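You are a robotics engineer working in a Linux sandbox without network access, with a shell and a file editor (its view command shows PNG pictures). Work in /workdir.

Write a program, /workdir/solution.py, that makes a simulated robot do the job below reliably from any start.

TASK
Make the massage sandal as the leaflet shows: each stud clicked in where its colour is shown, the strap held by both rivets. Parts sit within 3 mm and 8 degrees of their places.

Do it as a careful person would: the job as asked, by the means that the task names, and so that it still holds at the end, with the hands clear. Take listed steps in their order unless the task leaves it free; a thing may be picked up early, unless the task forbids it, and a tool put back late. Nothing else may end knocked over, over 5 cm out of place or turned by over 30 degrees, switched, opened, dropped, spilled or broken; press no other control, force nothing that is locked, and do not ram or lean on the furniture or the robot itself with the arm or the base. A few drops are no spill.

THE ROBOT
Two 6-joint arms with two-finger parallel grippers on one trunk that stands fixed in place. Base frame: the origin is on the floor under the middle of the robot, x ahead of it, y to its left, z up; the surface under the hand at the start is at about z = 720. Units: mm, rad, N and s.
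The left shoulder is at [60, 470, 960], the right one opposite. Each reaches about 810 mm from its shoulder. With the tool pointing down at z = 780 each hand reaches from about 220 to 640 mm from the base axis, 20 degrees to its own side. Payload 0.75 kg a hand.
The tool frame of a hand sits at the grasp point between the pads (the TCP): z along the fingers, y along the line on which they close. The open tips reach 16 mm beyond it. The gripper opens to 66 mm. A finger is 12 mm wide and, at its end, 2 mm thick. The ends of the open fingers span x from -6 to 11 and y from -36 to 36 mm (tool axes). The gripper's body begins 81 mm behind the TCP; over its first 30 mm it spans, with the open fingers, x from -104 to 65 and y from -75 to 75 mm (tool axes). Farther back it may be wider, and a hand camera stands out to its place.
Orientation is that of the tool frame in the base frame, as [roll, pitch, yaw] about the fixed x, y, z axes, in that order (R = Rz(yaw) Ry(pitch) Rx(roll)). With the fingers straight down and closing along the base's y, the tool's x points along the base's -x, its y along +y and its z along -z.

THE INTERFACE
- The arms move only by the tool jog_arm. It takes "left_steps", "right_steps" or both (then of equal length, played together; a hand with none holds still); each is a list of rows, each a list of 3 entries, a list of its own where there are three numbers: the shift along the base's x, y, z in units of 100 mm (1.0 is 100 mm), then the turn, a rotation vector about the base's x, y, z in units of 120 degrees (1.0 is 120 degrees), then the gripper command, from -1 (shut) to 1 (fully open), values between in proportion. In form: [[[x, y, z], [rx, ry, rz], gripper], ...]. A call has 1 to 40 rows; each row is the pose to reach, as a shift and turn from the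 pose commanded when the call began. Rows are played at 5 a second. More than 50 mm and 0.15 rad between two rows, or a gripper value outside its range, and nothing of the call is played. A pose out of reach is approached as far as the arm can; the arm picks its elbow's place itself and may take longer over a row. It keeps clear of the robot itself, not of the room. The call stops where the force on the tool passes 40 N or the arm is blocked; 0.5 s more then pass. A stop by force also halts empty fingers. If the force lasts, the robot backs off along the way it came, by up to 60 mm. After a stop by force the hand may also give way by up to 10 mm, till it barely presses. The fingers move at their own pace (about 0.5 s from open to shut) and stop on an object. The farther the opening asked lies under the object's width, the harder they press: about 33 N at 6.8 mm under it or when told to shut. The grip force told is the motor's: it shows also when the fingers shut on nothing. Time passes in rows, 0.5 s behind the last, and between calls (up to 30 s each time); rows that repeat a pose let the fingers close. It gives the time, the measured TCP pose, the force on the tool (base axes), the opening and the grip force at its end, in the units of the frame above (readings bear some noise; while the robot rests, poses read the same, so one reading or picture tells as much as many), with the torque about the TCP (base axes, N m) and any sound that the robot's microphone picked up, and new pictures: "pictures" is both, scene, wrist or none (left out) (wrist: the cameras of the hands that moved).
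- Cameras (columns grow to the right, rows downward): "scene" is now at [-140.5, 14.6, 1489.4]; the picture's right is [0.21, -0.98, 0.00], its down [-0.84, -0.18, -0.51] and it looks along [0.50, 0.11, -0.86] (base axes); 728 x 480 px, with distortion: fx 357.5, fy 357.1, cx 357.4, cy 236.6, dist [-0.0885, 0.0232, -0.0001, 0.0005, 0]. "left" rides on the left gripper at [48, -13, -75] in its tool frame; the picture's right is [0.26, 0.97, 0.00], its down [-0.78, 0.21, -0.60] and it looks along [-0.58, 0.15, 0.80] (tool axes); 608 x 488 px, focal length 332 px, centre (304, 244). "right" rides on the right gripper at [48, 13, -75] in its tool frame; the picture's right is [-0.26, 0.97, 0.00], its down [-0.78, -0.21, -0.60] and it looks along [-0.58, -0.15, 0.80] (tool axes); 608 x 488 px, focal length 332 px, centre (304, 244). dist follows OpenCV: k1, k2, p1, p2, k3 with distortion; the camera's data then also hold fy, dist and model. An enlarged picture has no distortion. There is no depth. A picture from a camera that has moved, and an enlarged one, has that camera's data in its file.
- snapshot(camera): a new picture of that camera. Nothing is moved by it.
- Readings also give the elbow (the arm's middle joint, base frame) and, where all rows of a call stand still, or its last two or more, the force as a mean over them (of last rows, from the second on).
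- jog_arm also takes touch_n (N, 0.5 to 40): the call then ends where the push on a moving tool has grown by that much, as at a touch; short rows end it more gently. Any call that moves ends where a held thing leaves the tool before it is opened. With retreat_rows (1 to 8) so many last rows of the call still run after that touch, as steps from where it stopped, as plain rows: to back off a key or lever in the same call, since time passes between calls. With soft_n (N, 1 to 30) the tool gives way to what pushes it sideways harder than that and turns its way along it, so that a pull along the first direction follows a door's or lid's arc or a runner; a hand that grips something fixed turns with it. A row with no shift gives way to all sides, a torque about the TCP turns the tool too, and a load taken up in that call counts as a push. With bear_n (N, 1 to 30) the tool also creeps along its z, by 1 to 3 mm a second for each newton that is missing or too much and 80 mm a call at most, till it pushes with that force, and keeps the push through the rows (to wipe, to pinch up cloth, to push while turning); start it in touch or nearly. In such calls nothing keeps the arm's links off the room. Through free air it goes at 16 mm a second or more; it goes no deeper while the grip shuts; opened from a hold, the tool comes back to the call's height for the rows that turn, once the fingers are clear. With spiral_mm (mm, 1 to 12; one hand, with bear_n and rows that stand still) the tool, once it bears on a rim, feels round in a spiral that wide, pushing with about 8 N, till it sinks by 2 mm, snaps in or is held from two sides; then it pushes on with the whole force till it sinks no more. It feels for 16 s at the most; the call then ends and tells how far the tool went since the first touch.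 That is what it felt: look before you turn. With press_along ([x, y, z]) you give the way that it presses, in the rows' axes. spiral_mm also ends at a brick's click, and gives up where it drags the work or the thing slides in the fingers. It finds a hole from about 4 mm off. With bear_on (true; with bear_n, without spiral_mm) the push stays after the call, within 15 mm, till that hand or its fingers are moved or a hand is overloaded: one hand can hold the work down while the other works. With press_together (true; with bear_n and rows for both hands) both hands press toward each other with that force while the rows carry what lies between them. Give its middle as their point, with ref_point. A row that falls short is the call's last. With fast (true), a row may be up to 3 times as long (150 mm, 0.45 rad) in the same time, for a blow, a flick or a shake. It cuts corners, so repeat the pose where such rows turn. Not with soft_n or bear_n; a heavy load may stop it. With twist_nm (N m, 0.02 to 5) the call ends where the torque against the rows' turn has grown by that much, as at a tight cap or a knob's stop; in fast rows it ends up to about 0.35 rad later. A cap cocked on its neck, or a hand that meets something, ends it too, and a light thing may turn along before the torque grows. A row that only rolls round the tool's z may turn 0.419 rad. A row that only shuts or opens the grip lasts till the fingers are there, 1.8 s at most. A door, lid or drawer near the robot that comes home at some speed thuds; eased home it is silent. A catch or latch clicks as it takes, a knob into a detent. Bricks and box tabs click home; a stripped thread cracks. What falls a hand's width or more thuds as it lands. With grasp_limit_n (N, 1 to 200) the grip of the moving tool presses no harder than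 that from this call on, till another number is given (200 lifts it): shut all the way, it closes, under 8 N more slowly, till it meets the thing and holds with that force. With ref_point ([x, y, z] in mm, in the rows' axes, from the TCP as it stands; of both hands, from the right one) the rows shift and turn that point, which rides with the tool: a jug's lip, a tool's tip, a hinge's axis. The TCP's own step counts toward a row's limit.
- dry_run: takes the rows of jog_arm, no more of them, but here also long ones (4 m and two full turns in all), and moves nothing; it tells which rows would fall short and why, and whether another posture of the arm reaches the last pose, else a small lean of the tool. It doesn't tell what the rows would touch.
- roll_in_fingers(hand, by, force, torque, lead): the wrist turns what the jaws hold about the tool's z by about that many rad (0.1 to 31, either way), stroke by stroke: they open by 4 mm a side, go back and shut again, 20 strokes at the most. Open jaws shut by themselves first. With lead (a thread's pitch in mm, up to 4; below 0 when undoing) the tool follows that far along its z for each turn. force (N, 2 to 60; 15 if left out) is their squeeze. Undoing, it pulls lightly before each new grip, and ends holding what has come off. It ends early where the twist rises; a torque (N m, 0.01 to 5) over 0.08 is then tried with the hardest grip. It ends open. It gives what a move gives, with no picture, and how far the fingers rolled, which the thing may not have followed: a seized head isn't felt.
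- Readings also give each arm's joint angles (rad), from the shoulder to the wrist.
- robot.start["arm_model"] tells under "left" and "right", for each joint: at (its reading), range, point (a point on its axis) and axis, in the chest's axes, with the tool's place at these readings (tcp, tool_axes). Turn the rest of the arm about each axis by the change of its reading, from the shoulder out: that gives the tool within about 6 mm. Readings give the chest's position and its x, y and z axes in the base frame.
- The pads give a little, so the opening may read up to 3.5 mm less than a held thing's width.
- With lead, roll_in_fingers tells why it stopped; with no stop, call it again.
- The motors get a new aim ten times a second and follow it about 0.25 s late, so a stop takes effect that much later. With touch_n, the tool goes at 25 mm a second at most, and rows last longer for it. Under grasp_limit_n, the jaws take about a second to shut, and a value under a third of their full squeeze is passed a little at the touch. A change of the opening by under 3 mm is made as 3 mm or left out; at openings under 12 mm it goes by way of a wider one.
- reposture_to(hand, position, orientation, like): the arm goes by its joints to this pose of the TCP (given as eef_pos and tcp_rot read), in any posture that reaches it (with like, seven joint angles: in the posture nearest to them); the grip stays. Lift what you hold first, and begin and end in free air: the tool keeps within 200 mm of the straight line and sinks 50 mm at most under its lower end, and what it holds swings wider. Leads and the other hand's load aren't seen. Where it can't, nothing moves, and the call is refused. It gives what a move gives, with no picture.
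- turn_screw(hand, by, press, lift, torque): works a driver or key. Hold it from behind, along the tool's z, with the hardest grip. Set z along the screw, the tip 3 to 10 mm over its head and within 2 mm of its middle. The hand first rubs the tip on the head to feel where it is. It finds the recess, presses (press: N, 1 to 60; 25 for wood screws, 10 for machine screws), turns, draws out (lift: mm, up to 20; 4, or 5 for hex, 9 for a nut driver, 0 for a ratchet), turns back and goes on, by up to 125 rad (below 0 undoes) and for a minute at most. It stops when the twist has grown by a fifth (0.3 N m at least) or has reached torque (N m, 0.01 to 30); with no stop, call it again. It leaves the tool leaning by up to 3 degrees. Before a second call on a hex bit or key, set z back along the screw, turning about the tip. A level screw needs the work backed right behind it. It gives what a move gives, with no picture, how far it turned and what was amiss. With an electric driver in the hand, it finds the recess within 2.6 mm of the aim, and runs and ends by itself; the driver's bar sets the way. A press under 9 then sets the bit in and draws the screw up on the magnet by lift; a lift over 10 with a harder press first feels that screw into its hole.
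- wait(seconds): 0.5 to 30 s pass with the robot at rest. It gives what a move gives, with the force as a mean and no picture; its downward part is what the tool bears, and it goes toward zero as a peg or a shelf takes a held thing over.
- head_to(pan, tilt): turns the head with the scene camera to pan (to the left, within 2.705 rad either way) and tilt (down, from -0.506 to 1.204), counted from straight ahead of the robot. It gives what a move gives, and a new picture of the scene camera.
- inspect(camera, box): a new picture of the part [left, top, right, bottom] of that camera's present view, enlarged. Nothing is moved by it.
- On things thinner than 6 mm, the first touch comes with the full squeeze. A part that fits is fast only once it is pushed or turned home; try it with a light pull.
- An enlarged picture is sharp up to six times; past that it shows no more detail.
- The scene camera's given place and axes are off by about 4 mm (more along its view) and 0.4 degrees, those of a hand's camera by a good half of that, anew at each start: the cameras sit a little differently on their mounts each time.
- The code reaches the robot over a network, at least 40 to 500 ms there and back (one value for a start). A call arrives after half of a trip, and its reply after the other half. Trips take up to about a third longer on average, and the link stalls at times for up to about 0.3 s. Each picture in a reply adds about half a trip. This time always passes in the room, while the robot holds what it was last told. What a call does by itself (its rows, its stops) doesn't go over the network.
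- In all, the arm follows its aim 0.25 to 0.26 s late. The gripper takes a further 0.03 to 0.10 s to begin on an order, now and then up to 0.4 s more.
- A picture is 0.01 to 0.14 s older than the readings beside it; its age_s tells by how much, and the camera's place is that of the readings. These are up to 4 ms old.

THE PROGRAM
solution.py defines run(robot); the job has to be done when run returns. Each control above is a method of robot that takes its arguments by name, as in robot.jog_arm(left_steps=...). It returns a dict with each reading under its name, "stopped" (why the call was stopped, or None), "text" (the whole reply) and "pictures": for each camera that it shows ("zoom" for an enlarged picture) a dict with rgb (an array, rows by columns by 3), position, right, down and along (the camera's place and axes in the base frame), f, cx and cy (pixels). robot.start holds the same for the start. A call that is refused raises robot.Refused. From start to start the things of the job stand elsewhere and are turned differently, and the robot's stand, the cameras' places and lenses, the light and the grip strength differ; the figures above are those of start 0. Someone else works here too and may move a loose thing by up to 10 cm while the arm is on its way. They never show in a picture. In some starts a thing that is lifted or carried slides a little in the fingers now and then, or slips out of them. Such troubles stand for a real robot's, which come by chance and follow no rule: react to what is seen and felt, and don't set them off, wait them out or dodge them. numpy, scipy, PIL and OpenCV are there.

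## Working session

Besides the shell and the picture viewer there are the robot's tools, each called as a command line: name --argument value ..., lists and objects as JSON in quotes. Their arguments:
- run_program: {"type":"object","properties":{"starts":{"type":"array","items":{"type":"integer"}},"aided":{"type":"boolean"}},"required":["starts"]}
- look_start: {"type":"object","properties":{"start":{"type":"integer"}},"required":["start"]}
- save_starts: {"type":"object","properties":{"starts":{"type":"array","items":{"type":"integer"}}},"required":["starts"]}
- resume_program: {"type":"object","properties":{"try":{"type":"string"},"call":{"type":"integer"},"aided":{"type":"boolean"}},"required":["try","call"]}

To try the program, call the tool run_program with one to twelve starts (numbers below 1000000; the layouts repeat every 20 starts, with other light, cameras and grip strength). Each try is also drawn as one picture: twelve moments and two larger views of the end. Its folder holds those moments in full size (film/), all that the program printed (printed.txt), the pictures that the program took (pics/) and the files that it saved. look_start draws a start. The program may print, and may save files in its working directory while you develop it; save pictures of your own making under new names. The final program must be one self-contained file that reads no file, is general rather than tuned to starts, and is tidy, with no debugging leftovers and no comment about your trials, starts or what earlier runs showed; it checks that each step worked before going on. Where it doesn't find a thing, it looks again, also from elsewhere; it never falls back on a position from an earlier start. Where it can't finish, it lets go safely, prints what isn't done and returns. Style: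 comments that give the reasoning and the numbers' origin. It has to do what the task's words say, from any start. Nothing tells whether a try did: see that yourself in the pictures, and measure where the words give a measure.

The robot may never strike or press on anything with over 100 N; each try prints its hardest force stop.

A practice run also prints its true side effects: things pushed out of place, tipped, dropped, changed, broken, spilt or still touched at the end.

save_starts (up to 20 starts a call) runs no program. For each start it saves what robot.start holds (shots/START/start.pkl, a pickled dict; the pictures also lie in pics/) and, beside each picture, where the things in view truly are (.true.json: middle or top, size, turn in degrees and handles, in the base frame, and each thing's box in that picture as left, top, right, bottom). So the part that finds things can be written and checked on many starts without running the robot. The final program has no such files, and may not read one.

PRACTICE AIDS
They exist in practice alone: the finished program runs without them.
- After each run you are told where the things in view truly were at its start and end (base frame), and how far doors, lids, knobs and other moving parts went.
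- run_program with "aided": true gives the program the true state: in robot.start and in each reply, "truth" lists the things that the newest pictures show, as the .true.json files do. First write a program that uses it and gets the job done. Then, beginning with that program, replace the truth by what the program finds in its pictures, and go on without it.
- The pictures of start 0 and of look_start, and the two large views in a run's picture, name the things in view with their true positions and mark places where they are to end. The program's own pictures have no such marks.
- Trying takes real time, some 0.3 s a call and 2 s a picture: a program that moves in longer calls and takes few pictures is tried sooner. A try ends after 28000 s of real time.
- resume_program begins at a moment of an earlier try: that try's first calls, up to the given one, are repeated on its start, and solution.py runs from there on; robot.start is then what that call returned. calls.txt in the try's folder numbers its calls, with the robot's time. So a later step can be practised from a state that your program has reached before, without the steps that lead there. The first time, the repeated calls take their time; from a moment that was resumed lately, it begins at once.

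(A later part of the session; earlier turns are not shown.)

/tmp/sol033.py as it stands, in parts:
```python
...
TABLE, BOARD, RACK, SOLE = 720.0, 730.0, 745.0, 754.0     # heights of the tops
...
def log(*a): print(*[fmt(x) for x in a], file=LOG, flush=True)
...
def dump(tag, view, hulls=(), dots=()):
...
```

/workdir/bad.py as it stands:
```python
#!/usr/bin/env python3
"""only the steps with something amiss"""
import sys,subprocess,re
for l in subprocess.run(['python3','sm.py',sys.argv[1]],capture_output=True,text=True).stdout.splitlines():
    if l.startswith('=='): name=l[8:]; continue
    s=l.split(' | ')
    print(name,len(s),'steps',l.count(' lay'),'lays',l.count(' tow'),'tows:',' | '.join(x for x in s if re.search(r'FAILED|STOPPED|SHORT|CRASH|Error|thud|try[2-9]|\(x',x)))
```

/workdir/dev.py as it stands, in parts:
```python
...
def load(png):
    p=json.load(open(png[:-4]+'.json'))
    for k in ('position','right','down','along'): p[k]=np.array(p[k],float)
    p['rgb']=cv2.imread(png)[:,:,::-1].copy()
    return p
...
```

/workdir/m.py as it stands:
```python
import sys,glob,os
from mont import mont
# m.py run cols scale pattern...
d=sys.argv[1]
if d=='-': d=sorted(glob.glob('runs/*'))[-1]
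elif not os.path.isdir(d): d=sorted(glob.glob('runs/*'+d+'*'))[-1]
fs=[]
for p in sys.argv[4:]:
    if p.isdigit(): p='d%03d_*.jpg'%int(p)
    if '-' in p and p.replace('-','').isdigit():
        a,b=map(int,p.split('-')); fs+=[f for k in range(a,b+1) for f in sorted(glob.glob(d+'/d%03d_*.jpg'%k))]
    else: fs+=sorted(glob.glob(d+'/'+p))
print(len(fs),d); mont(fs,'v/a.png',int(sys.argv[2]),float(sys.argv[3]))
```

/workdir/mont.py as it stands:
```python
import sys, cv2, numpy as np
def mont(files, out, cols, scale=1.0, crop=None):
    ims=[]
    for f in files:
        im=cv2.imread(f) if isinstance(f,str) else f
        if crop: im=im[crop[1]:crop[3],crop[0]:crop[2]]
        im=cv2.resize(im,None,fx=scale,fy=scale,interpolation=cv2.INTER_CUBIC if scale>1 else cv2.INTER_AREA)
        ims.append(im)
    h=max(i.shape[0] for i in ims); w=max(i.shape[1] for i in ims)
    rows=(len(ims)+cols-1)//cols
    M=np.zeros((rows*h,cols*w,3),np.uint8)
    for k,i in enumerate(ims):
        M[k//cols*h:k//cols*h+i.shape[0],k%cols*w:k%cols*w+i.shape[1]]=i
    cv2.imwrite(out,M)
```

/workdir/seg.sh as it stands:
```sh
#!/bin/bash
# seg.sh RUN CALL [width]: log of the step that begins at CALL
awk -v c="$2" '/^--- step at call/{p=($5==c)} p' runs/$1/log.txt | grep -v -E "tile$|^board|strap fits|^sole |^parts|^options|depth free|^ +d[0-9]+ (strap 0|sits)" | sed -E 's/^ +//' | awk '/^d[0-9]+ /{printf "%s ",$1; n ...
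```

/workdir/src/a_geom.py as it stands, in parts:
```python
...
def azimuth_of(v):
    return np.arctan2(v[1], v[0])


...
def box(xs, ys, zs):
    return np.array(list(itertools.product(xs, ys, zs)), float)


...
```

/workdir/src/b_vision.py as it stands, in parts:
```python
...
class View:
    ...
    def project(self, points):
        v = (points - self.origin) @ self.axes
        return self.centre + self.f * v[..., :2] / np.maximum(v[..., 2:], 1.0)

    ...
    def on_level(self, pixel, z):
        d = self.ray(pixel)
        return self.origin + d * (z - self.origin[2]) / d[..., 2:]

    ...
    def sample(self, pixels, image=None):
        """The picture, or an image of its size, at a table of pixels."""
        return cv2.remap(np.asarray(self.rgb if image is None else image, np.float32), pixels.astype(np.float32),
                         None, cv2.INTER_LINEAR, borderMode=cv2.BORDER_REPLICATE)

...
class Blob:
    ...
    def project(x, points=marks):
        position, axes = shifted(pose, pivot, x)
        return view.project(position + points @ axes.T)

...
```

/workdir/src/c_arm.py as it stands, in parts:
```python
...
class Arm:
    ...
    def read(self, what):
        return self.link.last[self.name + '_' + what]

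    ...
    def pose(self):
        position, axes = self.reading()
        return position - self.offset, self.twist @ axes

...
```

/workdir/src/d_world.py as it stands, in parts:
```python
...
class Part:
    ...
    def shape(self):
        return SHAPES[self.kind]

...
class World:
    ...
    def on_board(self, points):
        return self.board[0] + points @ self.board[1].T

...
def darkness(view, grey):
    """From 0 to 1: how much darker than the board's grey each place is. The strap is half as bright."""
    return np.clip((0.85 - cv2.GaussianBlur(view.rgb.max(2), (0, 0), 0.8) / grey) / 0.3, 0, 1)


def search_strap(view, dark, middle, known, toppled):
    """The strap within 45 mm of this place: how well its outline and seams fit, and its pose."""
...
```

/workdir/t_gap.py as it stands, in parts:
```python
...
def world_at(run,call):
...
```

```bash
cd /workdir; python3 bad.py 036 | cut -c1-900; python3 sm.py 036_start34 | cut -c1-1500
```

```text
036_start27 30 steps 10 lays 2 tows: @167 l re(414,30,740) a50 FAILED a red part is not where it was | @575 r ye(453,-95,738) a50 SET8 try2 | @834 r br(452,-142,736) a-40 FAILED the brass part has swung in the fingers | @880 felt FAILED the brass part has swung in the fingers
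036_start28 33 steps 10 lays 1 tows: @68 PRESSED 9 False True ([529.0, -163.0, 756.0], -165.0, 0) FAILED a blue part did not click | @283 l bl(378,139,736) a50 FAILED it is not where it was | @556 r re(371,-306,740) a50 SET7 try3 | @653 l bl(372,216,736) a50 felt SET5 silent try2
036_start34 18 steps 1 lays 2 tows: @0 l ye(468,214,745) a20 HEARD ['heard: thud, thud'] felt SET1 | @284 l bl(391,311,736) a50 SET5 try2 | @351 r ye(487,-297,738) a-110 FAILED the fingers do not get round a yellow part | @432 r ye(485,-296,738) a-110 FAILED the fingers do not get round a yellow part | @497 r ye(485,-296,738) a-110 FAILED the fingers do not get round a yellow part | @586 strap l FAILED the fingers missed the strap | (x12) | @785 strap l FAILED the fingers missed the strap END ['1 blue part(s) not clicked in', '1 yellow part(s) not clicked in
036_start35 31 steps 12 lays 1 tows: @93 FAILED it is not where it was | (x2) | @246 l bl(420,102,736) a50 felt SET2 try2 | @471 r ye(309,-202,738) a50 FAILED it is not where it was
036_start36 27 steps 8 lays 1 tows: @96 strap l FAILED the strap stands the other way round | @522 l ye(513,163,738) a90 w18 FAILED a yellow part is not where it was
036_start37 31 steps 6 lays 1 tows: @67 strap l FAILED the strap stands the other way round | (x4) | @115 strap r FAILED the strap stands the other way round | @362 PRESSED 5 False True ([358.0, 96.0, 756.0], -119.0, 0) FAILED a blue part did not click | @595 r ye(434,-289,740) a-115 w5.56 FAILED the fingers do not get round a yellow part | @666 r ye(434,-289,741) a-118 w5.56 FAILED the fingers missed a yellow part | @941 l br(368,-102,736) a50 felt SET11 silent try2
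036_start38 29 steps 7 lays 2 tows: @101 l bl(414,294,745) a30 FAILED it is not where it was | @781 FAILED no part that is still needed can be taken | @816 r br(389,-154,736) a70 FAILED the fingers do not get round a brass part | @843 r br(389,-154,736) a70 FAILED the fingers missed a brass part
036_start39 33 steps 12 lays 2 tows: @66 strap r FAILED the strap stands the other way round | @77 strap l FAILED the strap stands the other way round | @218 l re(396,155,739) a20 FAILED a red part is not where it was | @295 l bl(373,156,736) a50 SET2 try2 | @460 l re(328,182,740) a50 SET3 try2 | @720 l bl(426,295,736) a-100 w15 FAILED the fingers missed a blue part | @952 r br(343,-242,736) a-50 FAILED the fingers missed a brass part | @977 r br(345,-246,736) a-50 lay STOPPED stopped in row 1 (right hand): the held thing left the tool; t FAILED it slipped out of the right hand
== runs/036_start34
@0 l ye(468,214,745) a20 HEARD ['heard: thud, thud'] felt SET1 | @72 tow+++++++ | @108 tow+ | @135 r bl(419,-209,745) a20 SET9 silent | @183 PRESSED 9 True False ([491.0, -64.0, 755.0], -150.0, 0) | @206 r ye(419,-260,745) a20 SET8 | @241 r re(516,-236,739) a20 SET7 | @284 l bl(391,311,736) a50 SET5 try2 | @351 r ye(487,-297,738) a-110 FAILED the fingers do not get round a yellow part | @374 l re(417,213,745) a30 SET3 try1 | @432 r ye(485,-296,738) a-110 FAILED the fingers do not get round a yellow part | @456 l re(487,316,739) a30 SET0 | @497 r ye(485,-296,738) a-110 FAILED the fingers do not get round a yellow part | @521 r ye(486,-296,738) a100 lay | @547 r ye(314,-214,738) a50 SET6 | @586 strap l FAILED the fingers missed the strap | (x12) | @785 strap l FAILED the fingers missed the strap END ['1 blue part(s) not clicked in', '1 yellow part(s) not clicked in
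```

View /workdir/runs/036_start34/film.png

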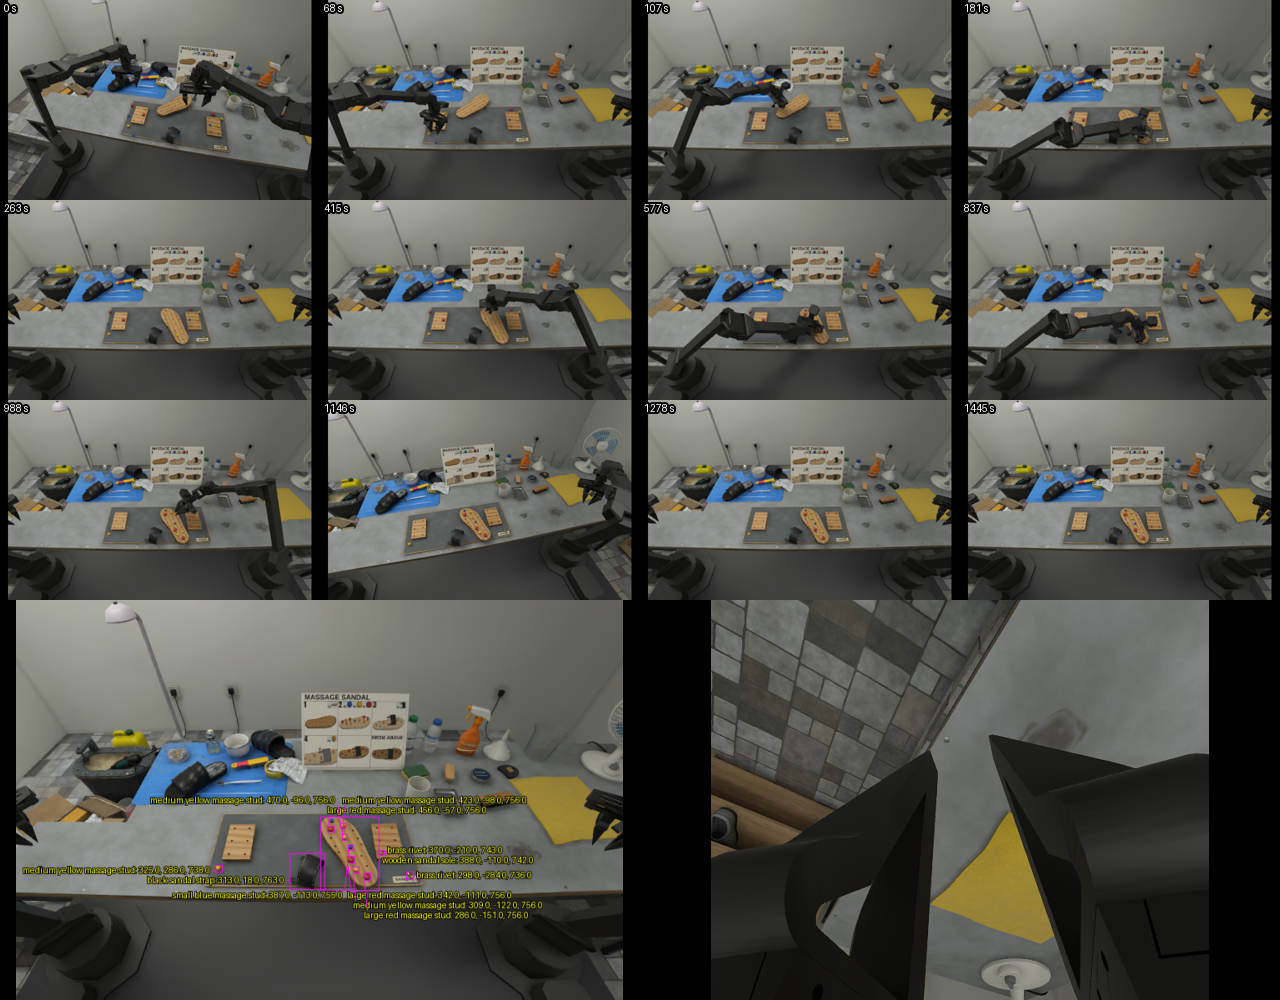

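```bash
cd /workdir; ./seg.sh 036_start34 0 210 | head -50; ./seg.sh 036_start34 586 250
```

```text
--- step at call 0 t 0.0 cpu 0.55
calibrate left [0.17, -0.33, 1.36] 49
calibrate right [0.97, -1.24, -1.91] 53
strap [297.4, 24.7, 764.1] [-91.5, 124.7, -3.9] ([313.0, 19.0, 763.0], -112.0, 0)
arrived right [0.55, -0.22, 1.61] [-0.02, -0.13, -0.09]
kinds [('yellow', 0.55), ('brass', 1.24)] yellow
d5 examine yellow 0.55 [487.9, -297.1, 738.0] [-0.34, -0.94, -0.0] 730.0 seen-off [-2.4, 9.9, -1.6] ([488.0, -293.0, 738.0], 69.0, 90)
arrived right [-0.98, -0.34, -0.59] [0.01, 0.15, -0.02]
kinds [('yellow', 3.3), ('brass', 0.45)] brass
d6 examine brass 0.45 [293.5, -282.8, 736.0] [-0.93, -0.38, -0.0] 730.0 seen-off [0.5, 10.2, 1.0] ([297.0, -282.0, 736.0], -153.0, 90)
arrived right [0.78, 0.77, -0.69] [0.07, -0.08, 0.22]
kinds [('yellow', 0.45), ('brass', 0.18)] yellow
d7 examine yellow 0.45 [419.7, -260.2, 745.0] [-0.0, -0.0, -1.0] 745.0 seen-off [-3.1, 7.8, 1.6] ([420.0, -260.0, 746.0], -90.0, 0)
arrived right [-0.32, 0.63, 1.71] [0.1, -0.04, -0.16]
kinds [('red', 0.39)] red
d8 examine red 0.39 [516.9, -236.3, 739.0] [-0.0, -0.0, -1.0] 730.0 seen-off [2.0, 4.7, 4.0] ([517.0, -237.0, 741.0], -36.0, 0)
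arrived right [-1.42, 0.12, -0.69] [0.11, 0.17, 0.0]
kinds [('blue', 0.48)] blue
d9 examine blue 0.48 [419.9, -209.8, 745.0] [-0.0, -0.0, -1.0] 745.0 seen-off [1.6, 5.2, -4.1] ([420.0, -210.0, 746.0], -90.0, 0)
arrived right [0.3, -1.19, 1.01] [-0.34, 0.16, -0.51]
kinds [('yellow', 1.55), ('brass', 0.45)] brass
d10 examine brass 0.45 [369.5, -210.0, 745.0] [-0.0, -0.0, -1.0] 745.0 seen-off [1.9, 5.8, 6.3] ([370.0, -210.0, 743.0], -90.0, 0)
arrived left [0.37, 0.92, -0.79] [0.02, 0.2, 0.14]
kinds [('red', 0.23)] red
d11 examine red 0.23 [417.2, 213.8, 745.0] [-0.0, -0.0, -1.0] 745.0 seen-off [10.6, 5.0, -5.6] ([420.0, 210.0, 747.0], -90.0, 0)
arrived left [-1.93, -1.16, 0.11] [0.09, -0.27, 0.18]
kinds [('yellow', 0.19), ('brass', 0.1)] yellow
d12 examine yellow 0.19 [468.2, 214.1, 745.0] [-0.0, -0.0, -1.0] 745.0 seen-off [6.1, 5.4, -6.0] ([470.0, 210.0, 746.0], -90.0, 0)
arrived left [2.25, -2.48, 0.21] [-0.07, 0.05, 0.02]
kinds [('blue', 0.34)] blue
d13 examine blue 0.34 [270.6, 244.0, 736.5] [0.33, 0.95, 0.0] 730.0 seen-off [12.1, 2.7, -4.3] ([273.0, 237.0, 736.0], 64.0, 90)
arrived left [-0.95, 2.3, -0.89] [0.18, 0.24, -0.12]
kinds [('yellow', 0.29), ('brass', 1.17)] yellow
d14 examine yellow 0.29 [326.5, 291.5, 738.0] [0.7, 0.72, 0.0] 730.0 seen-off [9.7, 3.5, -2.0] ([327.0, 285.0, 738.0], -126.0, 90)
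arrived left [-0.58, -0.48, 0.41] [0.08, -0.03, -0.2]
kinds [('blue', 0.55)] blue
d15 examine blue 0.55 [392.8, 309.0, 736.5] [-0.9, -0.44, -0.0] 730.0 seen-off [11.6, 6.3, -2.6] ([399.0, 306.0, 736.0], -141.0, 90)
arrived left [1.84, -0.68, 0.71] [-0.22, -0.32, 0.12]
kinds [('red', 0.25)] red
d16 examine red 0.25 [487.9, 316.5, 739.0] [-0.0, -0.0, -1.0] 730.0 seen-off [7.7, 4.4, -2.2] ([491.0, 312.0, 741.0], -63.0, 0)
PICK left yellow [468.2, 214.1, 745.0] [-0.0, -0.0, -1.0] tool [0.3, 0.17, -0.94] angle 20.0 width 16 29
arrived left [-1.44, 0.64, 0.63] [-0.23, 0.01, 0.04]
d17 part [7.5, -9.0, 3.7] [0.07, 0.07, -0.99] [94.0, 0.0] [94.0, 0.0]
miss [0.54, -0.84, 2.0] [-4.2, 2.9, 1.7]
d18 part [-1.25, -1.22, -0.33] [0.05, 0.05, -1.0] [86.0, 0.0] [86.0, 0.0]
ease [0.99, 0.46, 0.74] [-0.7, 10.3, -0.8, -5.9, -3.7, 4.8] [-1.9, 1.6, 1.9]
ease [-1.35, 0.0, -1.37] [0.5, 8.8, -0.7, 2.3, -5.6, 1.1] [-4.7, 3.5, 1.3]
d19 part [-0.33, -0.76, 0.07] [0.1, 0.1, -0.99] [82.0, 2.0] [82.0, 2.0]
ease [1.33, -0.57, 0.5] [0.6, 0.0, -6.3, 4.0, 5.6, -4.1] [-3.9, 3.2, 0.3]
grip miss [0.98, 1.15, 0.18] False
--- step at call 586 t 1011.4 cpu 74.91
strap [298.2, 24.4, 764.1] [-90.7, 124.4, -5.2] ([313.0, 18.0, 763.0], -112.0, 0)
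PICK STRAP left 23.0 [0.91, 0.0, 0.42] 13.4
arrived left [-0.14, 1.94, -2.61] [-0.21, 0.38, -0.17]
d233 outline 276 44.0 [-0.2, 4.3, -7.4] [2.6, -14.5, -4.3]
miss [1.21, 1.45, -0.39] [-3.1, 3.6, 1.0]
d234 outline 385 36.0 [1.2, -1.2, 5.5] [-0.1, -9.2, 6.8]
miss [-1.11, 0.68, -1.63] [-3.4, 3.5, 1.3]
d235 outline 299 53.0 [-2.6, -2.2, -5.4] [-3.2, 0.2, -1.8]
[shut] 1036.5 [332.7, 35.9, 810.8] F [-3.0, 2.3, 3.1] w 0.0  
FAILED the fingers missed the strap
```

```bash
cd /workdir; grep -n -B4 -A3 HEARD runs/036_start34/log.txt | head -20 | cut -c1-200; grep "strap fits" runs/036_start34/log.txt | cut -c1-200 | awk 'NR<5 || NR>30' | head -24;  python3 m.py runs/036_start34 2 1 1 233 13 3
```

```text
73-    part [-0.33, -0.76, 0.07] [0.1, 0.1, -0.99] [82.0, 2.0] [82.0, 2.0]
74-      ease [1.33, -0.57, 0.5] [0.6, 0.0, -6.3, 4.0, 5.6, -4.1] [-3.9, 3.2, 0.3]
75-    grip miss [0.98, 1.15, 0.18] False
76-  [shut] 93.3 [468.4, 212.5, 766.0] F [-4.8, 3.8, 1.1] w 14.6  
77:    HEARD ['heard: thud, thud']
78-    depth free-kept 0.88 moved 2.23 0.09
79-    d20 held
80-    held [5.5, 0.4, 19.1] 16.77 0.07 [66.0, 5.0] [65.0, 5.0] 1
--
116-    STOPPED stopped in row 5 (left hand): it sank and bears again, or is held from two sides; the commanded pose is now the measured one
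117-  [felt 8.9 [ 1.6 -0.2]] 120.0 [506.3, 93.4, 775.4] F [-2.5, 2.5, 3.5] w 14.4 stopped in row 5 (left hand): it sank and bears again, or is held from two sides; the comm stopped in row 5 (left hand
118-  [press 7] 122.2 [506.4, 93.4, 775.2] F [-6.3, 5.2, 10.3] w 14.4  
119-  [press 14] 124.4 [506.6, 92.8, 774.6] F [-3.6, 2.2, 19.2] w 14.4  
120:    HEARD ['heard: snap']
121-  [press 21] 126.6 [506.1, 92.7, 772.8] F [-4.5, 5.1, 26.5] w 14.6  heard: snap
122-  [let off] 128.9 [506.2, 92.7, 772.8] F [4.5, -3.1, 3.4] w 14.6  
123-SET yellow 1 True attempt 0 ([505.0, 90.0, 756.0], -177.0, 0)
--
302-    sole [0.85, 1.99, 1.63] [-4.4, -0.7, -0.2] 149 93.0
303-      miss [-0.15, 0.37, 1.04] [-6.4, -6.0, 1.6]
   strap fits [(0.01, -7, -13, 69), (-0.07, 7, -10, -112)]
   strap fits [(0.61, -91, 124, -3), (0.36, 135, 84, 6), (0.35, 41, -59, -103), (0.35, 88, 49, 59)]
   strap fits [(0.59, -91, 124, -3), (0.07, -9, -15, 68), (-0.05, 7, -10, -112)]
   strap fits [(0.58, -92, 124, -3), (-0.02, -9, -14, 68), (-0.04, 6, -9, -111)]
   strap fits [(0.55, -90, 122, -4), (0.11, 7, -9, -111), (-0.0, -6, -13, 69)]
   strap fits [(0.54, 52, -74, -96), (0.45, -77, 111, -27), (0.42, 135, 84, 9), (0.36, 86, 46, 60)]
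   strap fits [(0.42, -81, 114, -14), (0.05, -6, -12, 70), (-0.06, 7, -9, -111)]
4 runs/036_start34
```

View /workdir/v/a.png

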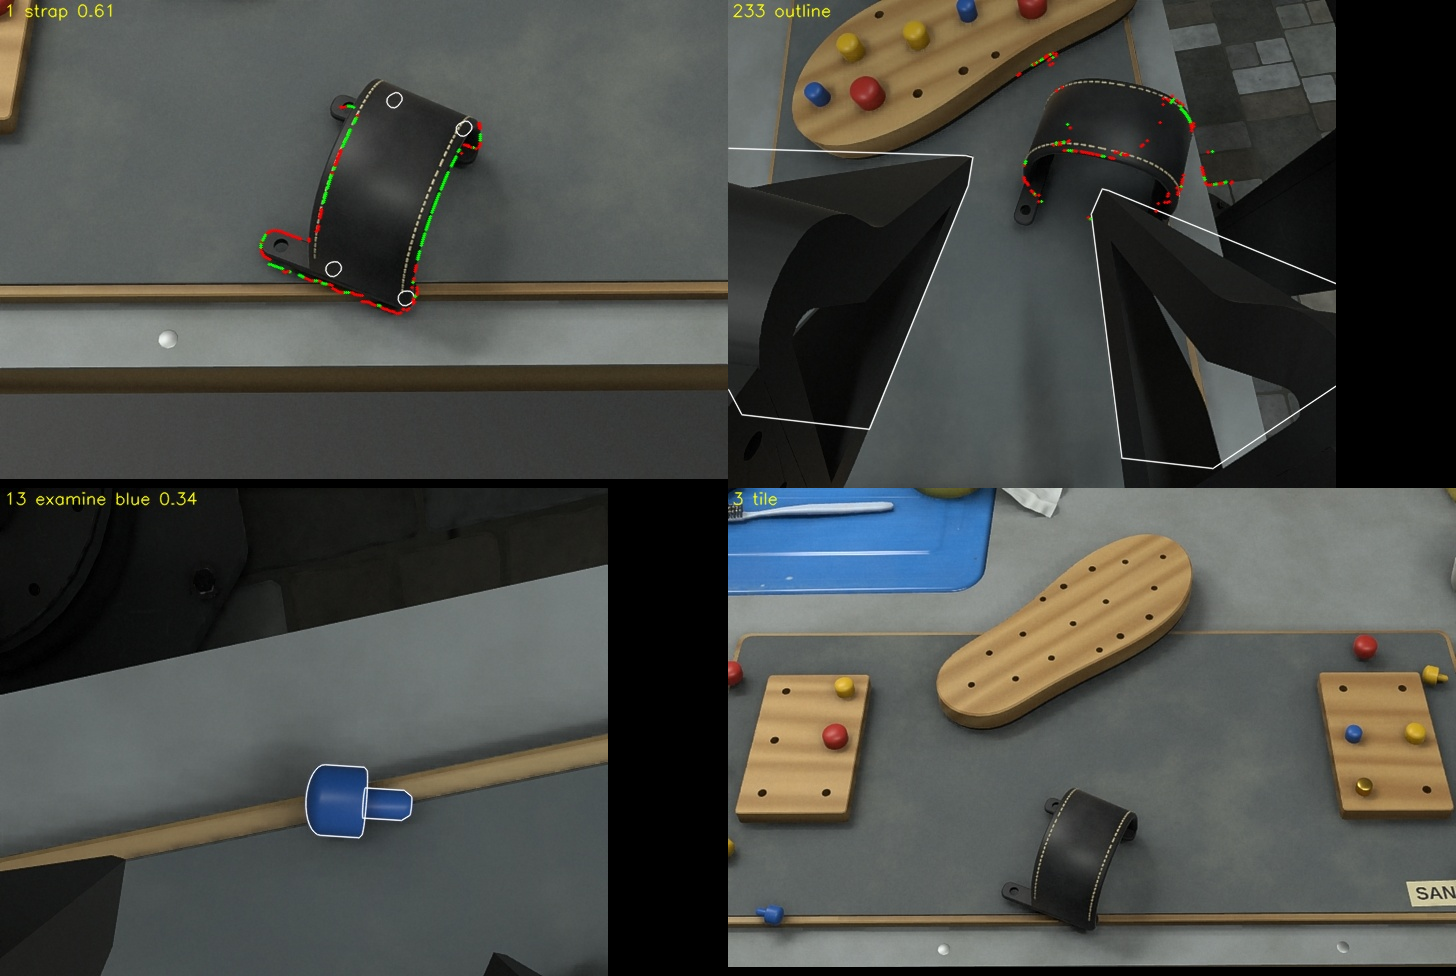

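```bash
cd /workdir; ls runs/036_start34/pics | head -20; head -14 runs/036_start34/calls.txt | cut -c1-200; cat t_gap.py | head -40; cat lib.py; sed -n 93,207p src/b_vision.py
```

```text
000_left.json
000_left.png
000_right.json
000_right.png
000_scene.json
000_scene.png
002_left.json
002_left.png
005_right.json
005_right.png
006_scene.json
006_scene.png
007_zoom.json
007_zoom.png
008_zoom.json
008_zoom.png
009_zoom.json
009_zoom.png
010_zoom.json
010_zoom.png
1 4.6 s jog_arm
2 4.7 s snapshot
3 11.1 s jog_arm
4 11.2 s snapshot
5 12.5 s head_to
6 12.6 s inspect
7 13.2 s inspect
8 13.3 s inspect
9 13.4 s inspect
10 13.9 s inspect
11 14.2 s inspect
12 26.7 s jog_arm
13 26.8 s inspect
14 31.0 s jog_arm
from lib import *
import sys
def world_at(run,call):
    class R:
        class Refused(Exception): pass
    r=R(); r.start=pickle.load(open('shots/0/start.pkl','rb'))
    import base64
    globals()['RESUME']=None
    import lib
    lib.RESUME=base64.b64encode(open('runs/%s/ck%d.pkl'%(run,call),'rb').read()); r.start={'arm_model':r.start['arm_model'],'chest position':r.start['chest position']}
    return lib.restored(r)
if __name__=='__main__':
    job=world_at('027_start22',215); w=job.world; arm=job.arms[0]
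    g=Ground(w.heights(),0); c=np.array([380.5,-91.2,736.2]); az=np.arctan2(-.5,.86)
    print(w.sole[0],w.on_sole(SOLE_EDGE[14]))
    for t in (-35,-40,-44):
        axes=lean(az+np.pi,np.radians(t)); pos=c+UP*5.5-axes@hold_point(np.radians(50))
        pts=hand_points(1,26)[0]; P=pos+pts@axes.T; gap=g.gap(P,0)
        print(t,[(pts[i].round().tolist(),P[i].round().tolist(),round(gap[i],1)) for i in np.argsort(gap)[:4]])
    print(arm.offsets)
import glob, json
from PIL import Image
exec(''.join(open(f).read() for f in sorted(glob.glob('/workdir/src/[a-m]_*.py'))))
import os
os.makedirs('/tmp/o',exist_ok=True)
exec(open('/workdir/src/z_dev.py').read().replace("'log.txt'","'/tmp/o/log.txt'").replace("'joints.txt'","'/tmp/o/joints.txt'").replace("'d%03d_","'/tmp/o/d%03d_"))
def mkview(rgb,f,centre,origin,axes):
    return View(dict(rgb=rgb,f=f,cx=centre[0]+.5,cy=centre[1]+.5,position=origin,right=axes[:,0],down=axes[:,1],along=axes[:,2]))
def loadpic(f):
    d=json.load(open(f.replace('.png','.json'))); d['rgb']=np.array(Image.open(f).convert('RGB')); return d
def load(f): return View(loadpic(f))
def solve(residuals, start, spread, rounds=12):
    """Robust least squares with a prior: the parameters lie within spread of 0.

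    Residuals are in units of their noise; far ones count less (Cauchy weights),
    with a scale that shrinks as the fit settles. Returns parameters and residuals."""
    x = np.array(start, float)
    r = residuals(x)
    for _ in range(rounds if len(r) else 0):
        jacobian = np.array([(residuals(x + step) - r) / 0.004 for step in np.diag(spread * 0.004)]).T
        weight = 1 / (1 + (r / max(2.0, 2.5 * np.median(np.abs(r)))) ** 2)
        normal = jacobian.T @ (weight[:, None] * jacobian) + np.eye(len(x))
        step = np.linalg.solve(normal, -jacobian.T @ (weight * r) - x / spread)
        step *= min(1.0, 1.5 / (norm(step) + 1e-9))
        x = x + step * spread
        r = residuals(x)
        if norm(step) < 0.003:
            break
    return x, r


def shifted(pose, pivot, x):
    """A pose after a turn by x[3:] about the pivot and a shift by x[:3], both in its own axes."""
    position, axes = pose
    rotation = turn(axes @ x[3:])
    return pivot + axes @ x[:3] + rotation @ (position - pivot), rotation @ axes


# ---------------------------------------------------------------- poses from edges
def outline(view, pieces, pose, hidden):
    """The points of a thing's silhouette that nothing hides.

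    Returns them in the thing's frame, their normals in the picture and their pieces' numbers."""
    placed = [piece.at(*pose) for piece in pieces]
    shown = [k for k, points in enumerate(placed)
             if view.depth(points).min() > 10 and view.inside(view.project(points), -100).any()]
    hulls = {k: Hull(view, placed[k]) for k in shown}
    depths = {k: view.depth(placed[k]).mean() for k in shown}
    covers = [Hull(view, points) for points in hidden]
    found = [(np.zeros((0, 3)), np.zeros((0, 2)), np.zeros(0, int))]
    for k, hull in hulls.items():
        if pieces[k].colour is None:
            continue
        scale, lengths = view.f / depths[k], norm(hull.sides)
        places = np.arange(0, lengths.sum() - 1e-6, max(0.6 * scale, 2))
        side = np.searchsorted(np.cumsum(lengths), places)
        share = 1 - ((np.cumsum(lengths)[side] - places) / (lengths[side] + 1e-9))[:, None]
        corners = pieces[k].points[hull.order]
        points = corners[side] + (np.roll(corners, -1, 0) - corners)[side] * share
        pixels = view.project(pose[0] + points @ pose[1].T)
        clear = view.inside(pixels, 6)
        # A piece of the same colour blots an edge out even from behind.
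        others = [hulls[j] for j in shown if j != k and pieces[j].solid
                  and (depths[j] < depths[k] or pieces[j].colour == pieces[k].colour)]
        for cover in covers + others:
            clear[clear] = cover.outside(pixels[clear]) > max(0.5 * scale, 1)
        found.append((points[clear], hull.normals[side[clear]], np.full(clear.sum(), k)))
    return [np.concatenate(column) for column in zip(*found)]


def nearest_edges(view, pixels, normals, reach, tints):
    """For each pixel the best edge of its tint within reach along its normal, and its strength."""
    steps = np.maximum(0.5, reach / 14)[:, None] * np.arange(-24, 25)
    lines = pixels[:, None] + normals[:, None] * steps[..., None]
    tangents = (normals[:, ::-1] * [1, -1])[:, None] * np.clip(reach / 4, 0.3, 1)[:, None, None]
    colours = sum(view.sample(lines + tangents * shift) for shift in (-3, -1, 1, 3)) / 4
    logs = np.log(colours + 12)
    jump = logs[:, :-6] - logs[:, 6:]
    # In deep shade hue fades, so any step in brightness counts a little as well.
    strength = np.maximum((jump * tints[:, None]).sum(2) + 0.15 * np.abs(jump.mean(2)), 0)
    best = (strength * np.exp(-0.5 * (steps[:, 3:-3] / reach[:, None]) ** 2)).argmax(1)
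    rows = np.arange(len(pixels))[:, None]
    window = np.clip(best[:, None] + np.arange(-2, 9), 0, steps.shape[1] - 1)
    colours, steps = colours[rows, window], steps[rows, window]
    rise = np.maximum((np.diff(colours, axis=1) * (colours[:, -1:] - colours[:, :1])).sum(2), 1e-3) ** 2
    offset = ((steps[:, 1:] + steps[:, :-1]) / 2 * rise).sum(1) / rise.sum(1)
    return pixels + normals * offset[:, None], strength[rows[:, 0], best]


def trace(views, pieces, pose, pivot, spread, hidden=(), reaches=(1.5, 0.8, 0.4, 0.3)):
    """Refines a pose on the pictures' edges, which are sought within reaches (mm) in turn.

    The pose may be off by spread (three shifts, three turns about the pivot). Returns it,
    and for each piece how many points of its outline show and how many lie on an edge."""
    x, tints = np.zeros(6), np.array([TINTS[piece.colour or 'dark'] for piece in pieces])
    shown = good = np.zeros(len(pieces))
    for reach in reaches:
        found, (position, axes) = [], shifted(pose, pivot, x)
        for view in views:
            points, normals, numbers = outline(view, pieces, (position, axes), hidden)
            if len(points):
                placed = position + points @ axes.T
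                scale = view.scale(placed)
                edges, strength = nearest_edges(view, view.project(placed), normals,
                                                np.maximum(reach * scale, 1.5), tints[numbers])
                noise = np.maximum(0.12 * scale, 0.5) + 0.08 * reach * scale
                found.append((view, points, normals / noise[:, None], edges, strength > 0.06, numbers))
        if not found:
            break

        def residuals(x):
            position, axes = shifted(pose, pivot, x)
            return np.concatenate([((view.project(position + points @ axes.T) - edges) * normals).sum(1)[sharp]
                                   for view, points, normals, edges, sharp, _ in found])

        x, r = solve(residuals, x, np.asarray(spread, float), 6)
        sharp, numbers = (np.concatenate([f[k] for f in found]) for k in (4, 5))
        shown = np.bincount(numbers, minlength=len(pieces))
        good = np.bincount(numbers[sharp], np.abs(r) < 1.3, len(pieces))
        for f, part in zip(found, np.split(np.abs(r) < 1.3, np.cumsum([f[4].sum() for f in found]))):  #DEV
            f[0].traced = {**getattr(f[0], 'traced', {}), id(pieces[0]): (f[3][f[4]], part)}  #DEV
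    return shifted(pose, pivot, x), shown, good


# ---------------------------------------------------------------- studs in pictures
class Blob:
```

```bash
cd /workdir; cat > mk_strapset.py <<'EOF'
from t_gap import *
import re,sys
cases=[];seen=set()
for d in sorted(glob.glob('runs/03[2356]_*')+glob.glob('runs/03[7-9]_*')+glob.glob('runs/04*')):
    if not os.path.exists(d+'/log.txt') or 'resum' in open(d+'/calls.txt').read(): continue
    steps=re.split(r'--- step at call ',open(d+'/log.txt').read())[1:]
    calls=[int(s.split()[0]) for s in steps]
    if not calls or calls[0]!=0: continue
    for s,c,nx in zip(steps,calls,calls[1:]):
        m=re.search(r'^strap \[.*\] (\(.*\))',s,re.M)
        if not m: continue
        T=eval(m[1]); z=[]
        for n in range(c+1,nx+2):
            f='%s/pics/%03d_zoom.png'%(d,n)
            if os.path.exists(f) and json.load(open(f[:-3]+'json'))['position'][2]>1300: z.append(f)
            elif z: break
        if len(z)<6: continue
        j=json.load(open(z[0][:-3]+'json'))
        key=(d[-7:],*np.round(np.array(T[0])/6),round(T[1]/4),round(j['right'][0],1))
        if key in seen: continue
        seen.add(key); cases.append((d[5:],nx,z[0],z[-1],T))
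pickle.dump(cases,open('strapset.pkl','wb')); print(len(cases), [c[4][2] for c in cases])
EOF
python3 mk_strapset.py; ls runs/036_start34/pics | wc -l; ls runs/036_start34/pics | tail -3
```

```text
55 [0, 0, 0, 0, 0, 0, 0, 0, 0, 0, 0, 0, 0, 0, 0, 0, 0, 0, 0, 0, 0, 0, 0, 0, 0, 0, 0, 0, 0, 0, 0, 0, 0, 0, 0, 0, 0, 0, 0, 0, 0, 0, 0, 0, 0, 0, 0, 0, 0, 0, 0, 0, 7, 13, 0]
744
852_left.png
854_left.json
854_left.png
```

```bash
cd /workdir; cat > t_s.py <<'EOF'
from t_gap import *
import lib,re,multiprocessing as mp
cv2.setNumThreads(1)
def case(c):
    run,call,wide,zoom,T=c
    job=world_at(run,call); w=job.world
    v=load(zoom); w.strap=None; wide=load(wide)
    board = w.on_board(box(range(-120, 121, 20), range(-300, 301, 20), (BOARD,)))
    grey = np.median(wide.sample(wide.project(board)[None]).max(2))
    middle=v.on_level(np.array(v.rgb.shape[1::-1])/2,BOARD+25)
    out=[]; lib.log=lambda *a: out.append(a)
    t=time.time(); score,pose=search_strap(v,darkness(v,grey),middle,None,False)
    err=(np.degrees(azimuth_of(pose[1][:,0]))-T[1]+180)%360-180
    fits=[o[1] for o in out if 'fits' in o[0]][0]
    return '%s %d %.1fs score %.2f second %.2f err %.0f tilt %.0f/%d %s'%(run,call,time.time()-t,score,fits[1][0] if len(fits)>1 else -9,err,np.degrees(np.arccos(pose[1][2,2])),T[2],T[:2]),score,err,fits[1][0] if len(fits)>1 else -9
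if __name__=='__main__':
    cases=pickle.load(open('strapset.pkl','rb'))
    cases+=[('032_start21',185,'runs/032_start21/pics/209_zoom.png','runs/032_start21/pics/%s_zoom.png'%n,([0,0,0],0,90)) for n in (214,205)]
    with mp.Pool(2) as p: R=p.map(case,cases)
    for i,r in enumerate(R):
        if r[1]<0.8 or abs(r[2])>4 or r[1]-r[3]<0.4: print(i,r[0])
    print(len(R),np.percentile([r[1] for r in R],[10,50,90]))
EOF
OMP_NUM_THREADS=1 python3 t_s.py
```

```text
12 033_start22 66 0.5s score 0.77 second 0.17 err -1 tilt 3/0 ([308.0, 48.0, 763.0], -58.0)
15 033_start23 68 0.5s score 0.66 second -0.13 err 0 tilt 6/0 ([311.0, -166.0, 763.0], 83.0)
17 033_start24 387 0.5s score 1.19 second -0.02 err -42 tilt 3/0 ([472.0, 543.0, 753.0], 93.0)
19 033_start24 872 0.5s score 0.13 second -0.76 err 66 tilt 42/0 ([323.0, 74.0, 763.0], -88.0)
20 033_start26 153 0.5s score 1.15 second -0.37 err -24 tilt 4/0 ([391.0, -543.0, 753.0], 4.0)
23 035_start25 843 0.5s score 1.00 second 0.62 err 0 tilt 1/0 ([527.0, -603.0, 753.0], -124.0)
31 035_start29 384 0.5s score 1.05 second 0.02 err 27 tilt 3/0 ([395.0, 390.0, 753.0], 2.0)
32 035_start29 911 0.5s score 1.19 second -0.11 err -179 tilt 0/0 ([486.0, 5.0, 763.0], -178.0)
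33 035_start30 66 0.5s score 0.03 second -0.00 err 180 tilt 17/0 ([317.0, 126.0, 763.0], -85.0)
38 035_start33 74 0.5s score 1.08 second 0.70 err -0 tilt 5/0 ([353.0, -90.0, 763.0], -101.0)
41 036_start28 186 0.5s score 1.28 second 0.00 err -179 tilt 1/0 ([392.0, -558.0, 753.0], 2.0)
42 036_start34 72 0.5s score 0.02 second -0.01 err -177 tilt 14/0 ([313.0, 19.0, 763.0], -112.0)
43 036_start34 685 0.5s score -0.02 second -0.17 err -177 tilt 13/0 ([313.0, 18.0, 763.0], -112.0)
44 036_start34 719 0.5s score 0.04 second -0.01 err -178 tilt 17/0 ([313.0, 18.0, 763.0], -112.0)
48 036_start36 575 0.5s score 0.75 second 0.32 err 178 tilt 1/0 ([462.0, -550.0, 753.0], -89.0)
49 036_start37 67 0.5s score 0.85 second 0.16 err 180 tilt 9/0 ([344.0, -5.0, 763.0], -85.0)
50 036_start37 128 0.5s score 0.83 second 0.11 err -180 tilt 3/0 ([344.0, -5.0, 763.0], -85.0)
53 036_start39 66 0.5s score 1.00 second 0.77 err 178 tilt 13/13 ([287.0, -15.0, 760.0], -54.0)
54 036_start39 178 0.5s score 1.00 second 0.81 err 122 tilt 16/0 ([342.0, 501.0, 753.0], 3.0)
55 032_start21 185 0.5s score -0.04 second -0.35 err -170 tilt 28/90 ([0, 0, 0], 0)
56 032_start21 185 0.5s score 0.05 second -0.36 err -167 tilt 35/90 ([0, 0, 0], 0)
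57 [0.09917377 1.12679039 1.24969428]
```

```bash
cd /workdir; cat > /tmp/v.py <<'EOF'
import pickle,cv2,numpy as np,sys
C=pickle.load(open('/workdir/strapset.pkl','rb'))
ims=[]
for i in map(int,sys.argv[1:]):
    im=cv2.imread(C[i][3])[70:410,194:534].copy(); cv2.putText(im,'%d %s'%(i,C[i][4][1]),(4,16),0,.55,(0,255,255),1); ims.append(im)
while len(ims)%4: ims.append(ims[0]*0)
cv2.imwrite('/workdir/v/a.png',np.vstack([np.hstack(ims[k:k+4]) for k in range(0,len(ims),4)]))
EOF
python3 /tmp/v.py 17 19 32 41 33 48 49 53 54 15 23 38
```

```text
(no output)
```

View /workdir/v/a.png

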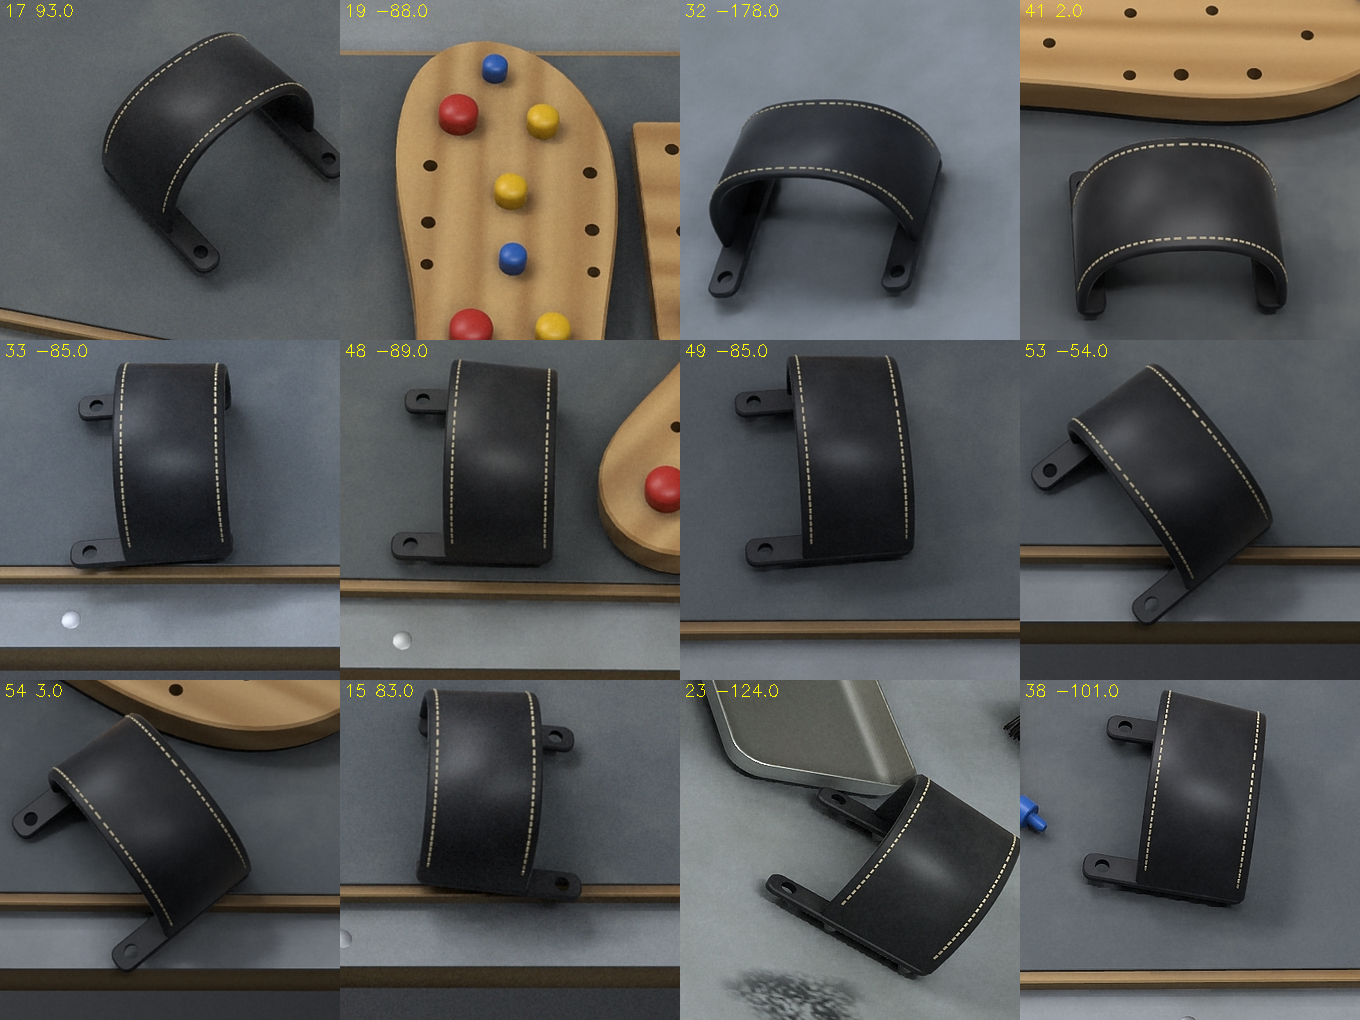

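```bash
cd /workdir; cat > mk_strapset.py <<'EOF'
from t_gap import *
import re,sys
cases=[];seen=set()
for d in sorted(glob.glob('runs/03[2356]_*')+glob.glob('runs/03[7-9]_*')+glob.glob('runs/04*')):
    if not os.path.exists(d+'/ck0.pkl'): continue
    txt=open(d+'/log.txt').read(); calls=sorted(int(f.split('ck')[-1][:-4]) for f in glob.glob(d+'/ck*'))
    if len(calls)<2: continue
    groups=[];last=-9
    for n,f in sorted((int(f.split('/')[-1].split('_')[0]),f) for f in glob.glob(d+'/pics/*_zoom.png')):
        j=json.load(open(f[:-3]+'json'))
        if j['position'][2]>1300:
            if j['f']<750 or n!=last+1: groups.append([])
            groups[-1].append(f); last=n
    groups=[g for g in groups if len(g)>=4]
    for s,z in zip(re.split(r'\nboard ',txt)[1:],groups):
        m=re.search(r'^strap \[.*\] (\(.*\))',s,re.M)
        if not m or len(z)<6: continue
        T=eval(m[1]); j=json.load(open(z[0][:-3]+'json'))
        key=(d[-7:],*np.round(np.array(T[0])/6),round(T[1]/4),round(j['right'][0],1))
        if key in seen: continue
        seen.add(key); cases.append((d[5:],calls[1],z[0],z[-1],T))
    if len(groups)!=txt.count('\nboard '): print(d,len(groups),txt.count('\nboard '))
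pickle.dump(cases,open('strapset.pkl','wb')); print(len(cases))
EOF
python3 mk_strapset.py;  OMP_NUM_THREADS=1 python3 t_s.py
```

```text
runs/032_start20 27 28
runs/033_start23 28 29
runs/033_start26 24 25
63
15 033_start22 66 0.5s score 0.77 second 0.17 err -1 tilt 3/0 ([308.0, 48.0, 763.0], -58.0)
19 033_start23 68 0.5s score 0.66 second -0.13 err 0 tilt 6/0 ([311.0, -166.0, 763.0], 83.0)
37 035_start30 66 0.5s score 0.03 second -0.00 err 180 tilt 17/0 ([317.0, 126.0, 763.0], -85.0)
42 035_start33 74 0.5s score 1.08 second 0.70 err -0 tilt 5/0 ([353.0, -90.0, 763.0], -101.0)
46 036_start34 72 0.5s score 0.02 second -0.01 err -177 tilt 14/0 ([313.0, 19.0, 763.0], -112.0)
47 036_start34 72 0.5s score -0.02 second -0.17 err -177 tilt 13/0 ([313.0, 18.0, 763.0], -112.0)
48 036_start34 72 0.5s score 0.04 second -0.01 err -178 tilt 17/0 ([313.0, 18.0, 763.0], -112.0)
54 036_start37 67 0.5s score 0.85 second 0.16 err 180 tilt 9/0 ([344.0, -5.0, 763.0], -85.0)
55 036_start37 67 0.5s score 0.83 second 0.11 err -180 tilt 3/0 ([344.0, -5.0, 763.0], -85.0)
56 036_start37 67 0.5s score 0.48 second 0.38 err -180 tilt 10/0 ([344.0, -5.0, 763.0], -85.0)
60 036_start39 66 0.5s score 1.00 second 0.77 err 178 tilt 13/13 ([287.0, -15.0, 760.0], -54.0)
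61 036_start39 66 0.5s score 0.89 second 0.81 err -1 tilt 15/13 ([287.0, -15.0, 760.0], -54.0)
63 032_start21 185 0.5s score -0.04 second -0.35 err -170 tilt 28/90 ([0, 0, 0], 0)
64 032_start21 185 0.5s score 0.05 second -0.36 err -167 tilt 35/90 ([0, 0, 0], 0)
65 [0.54990006 1.11344262 1.27983754]
```

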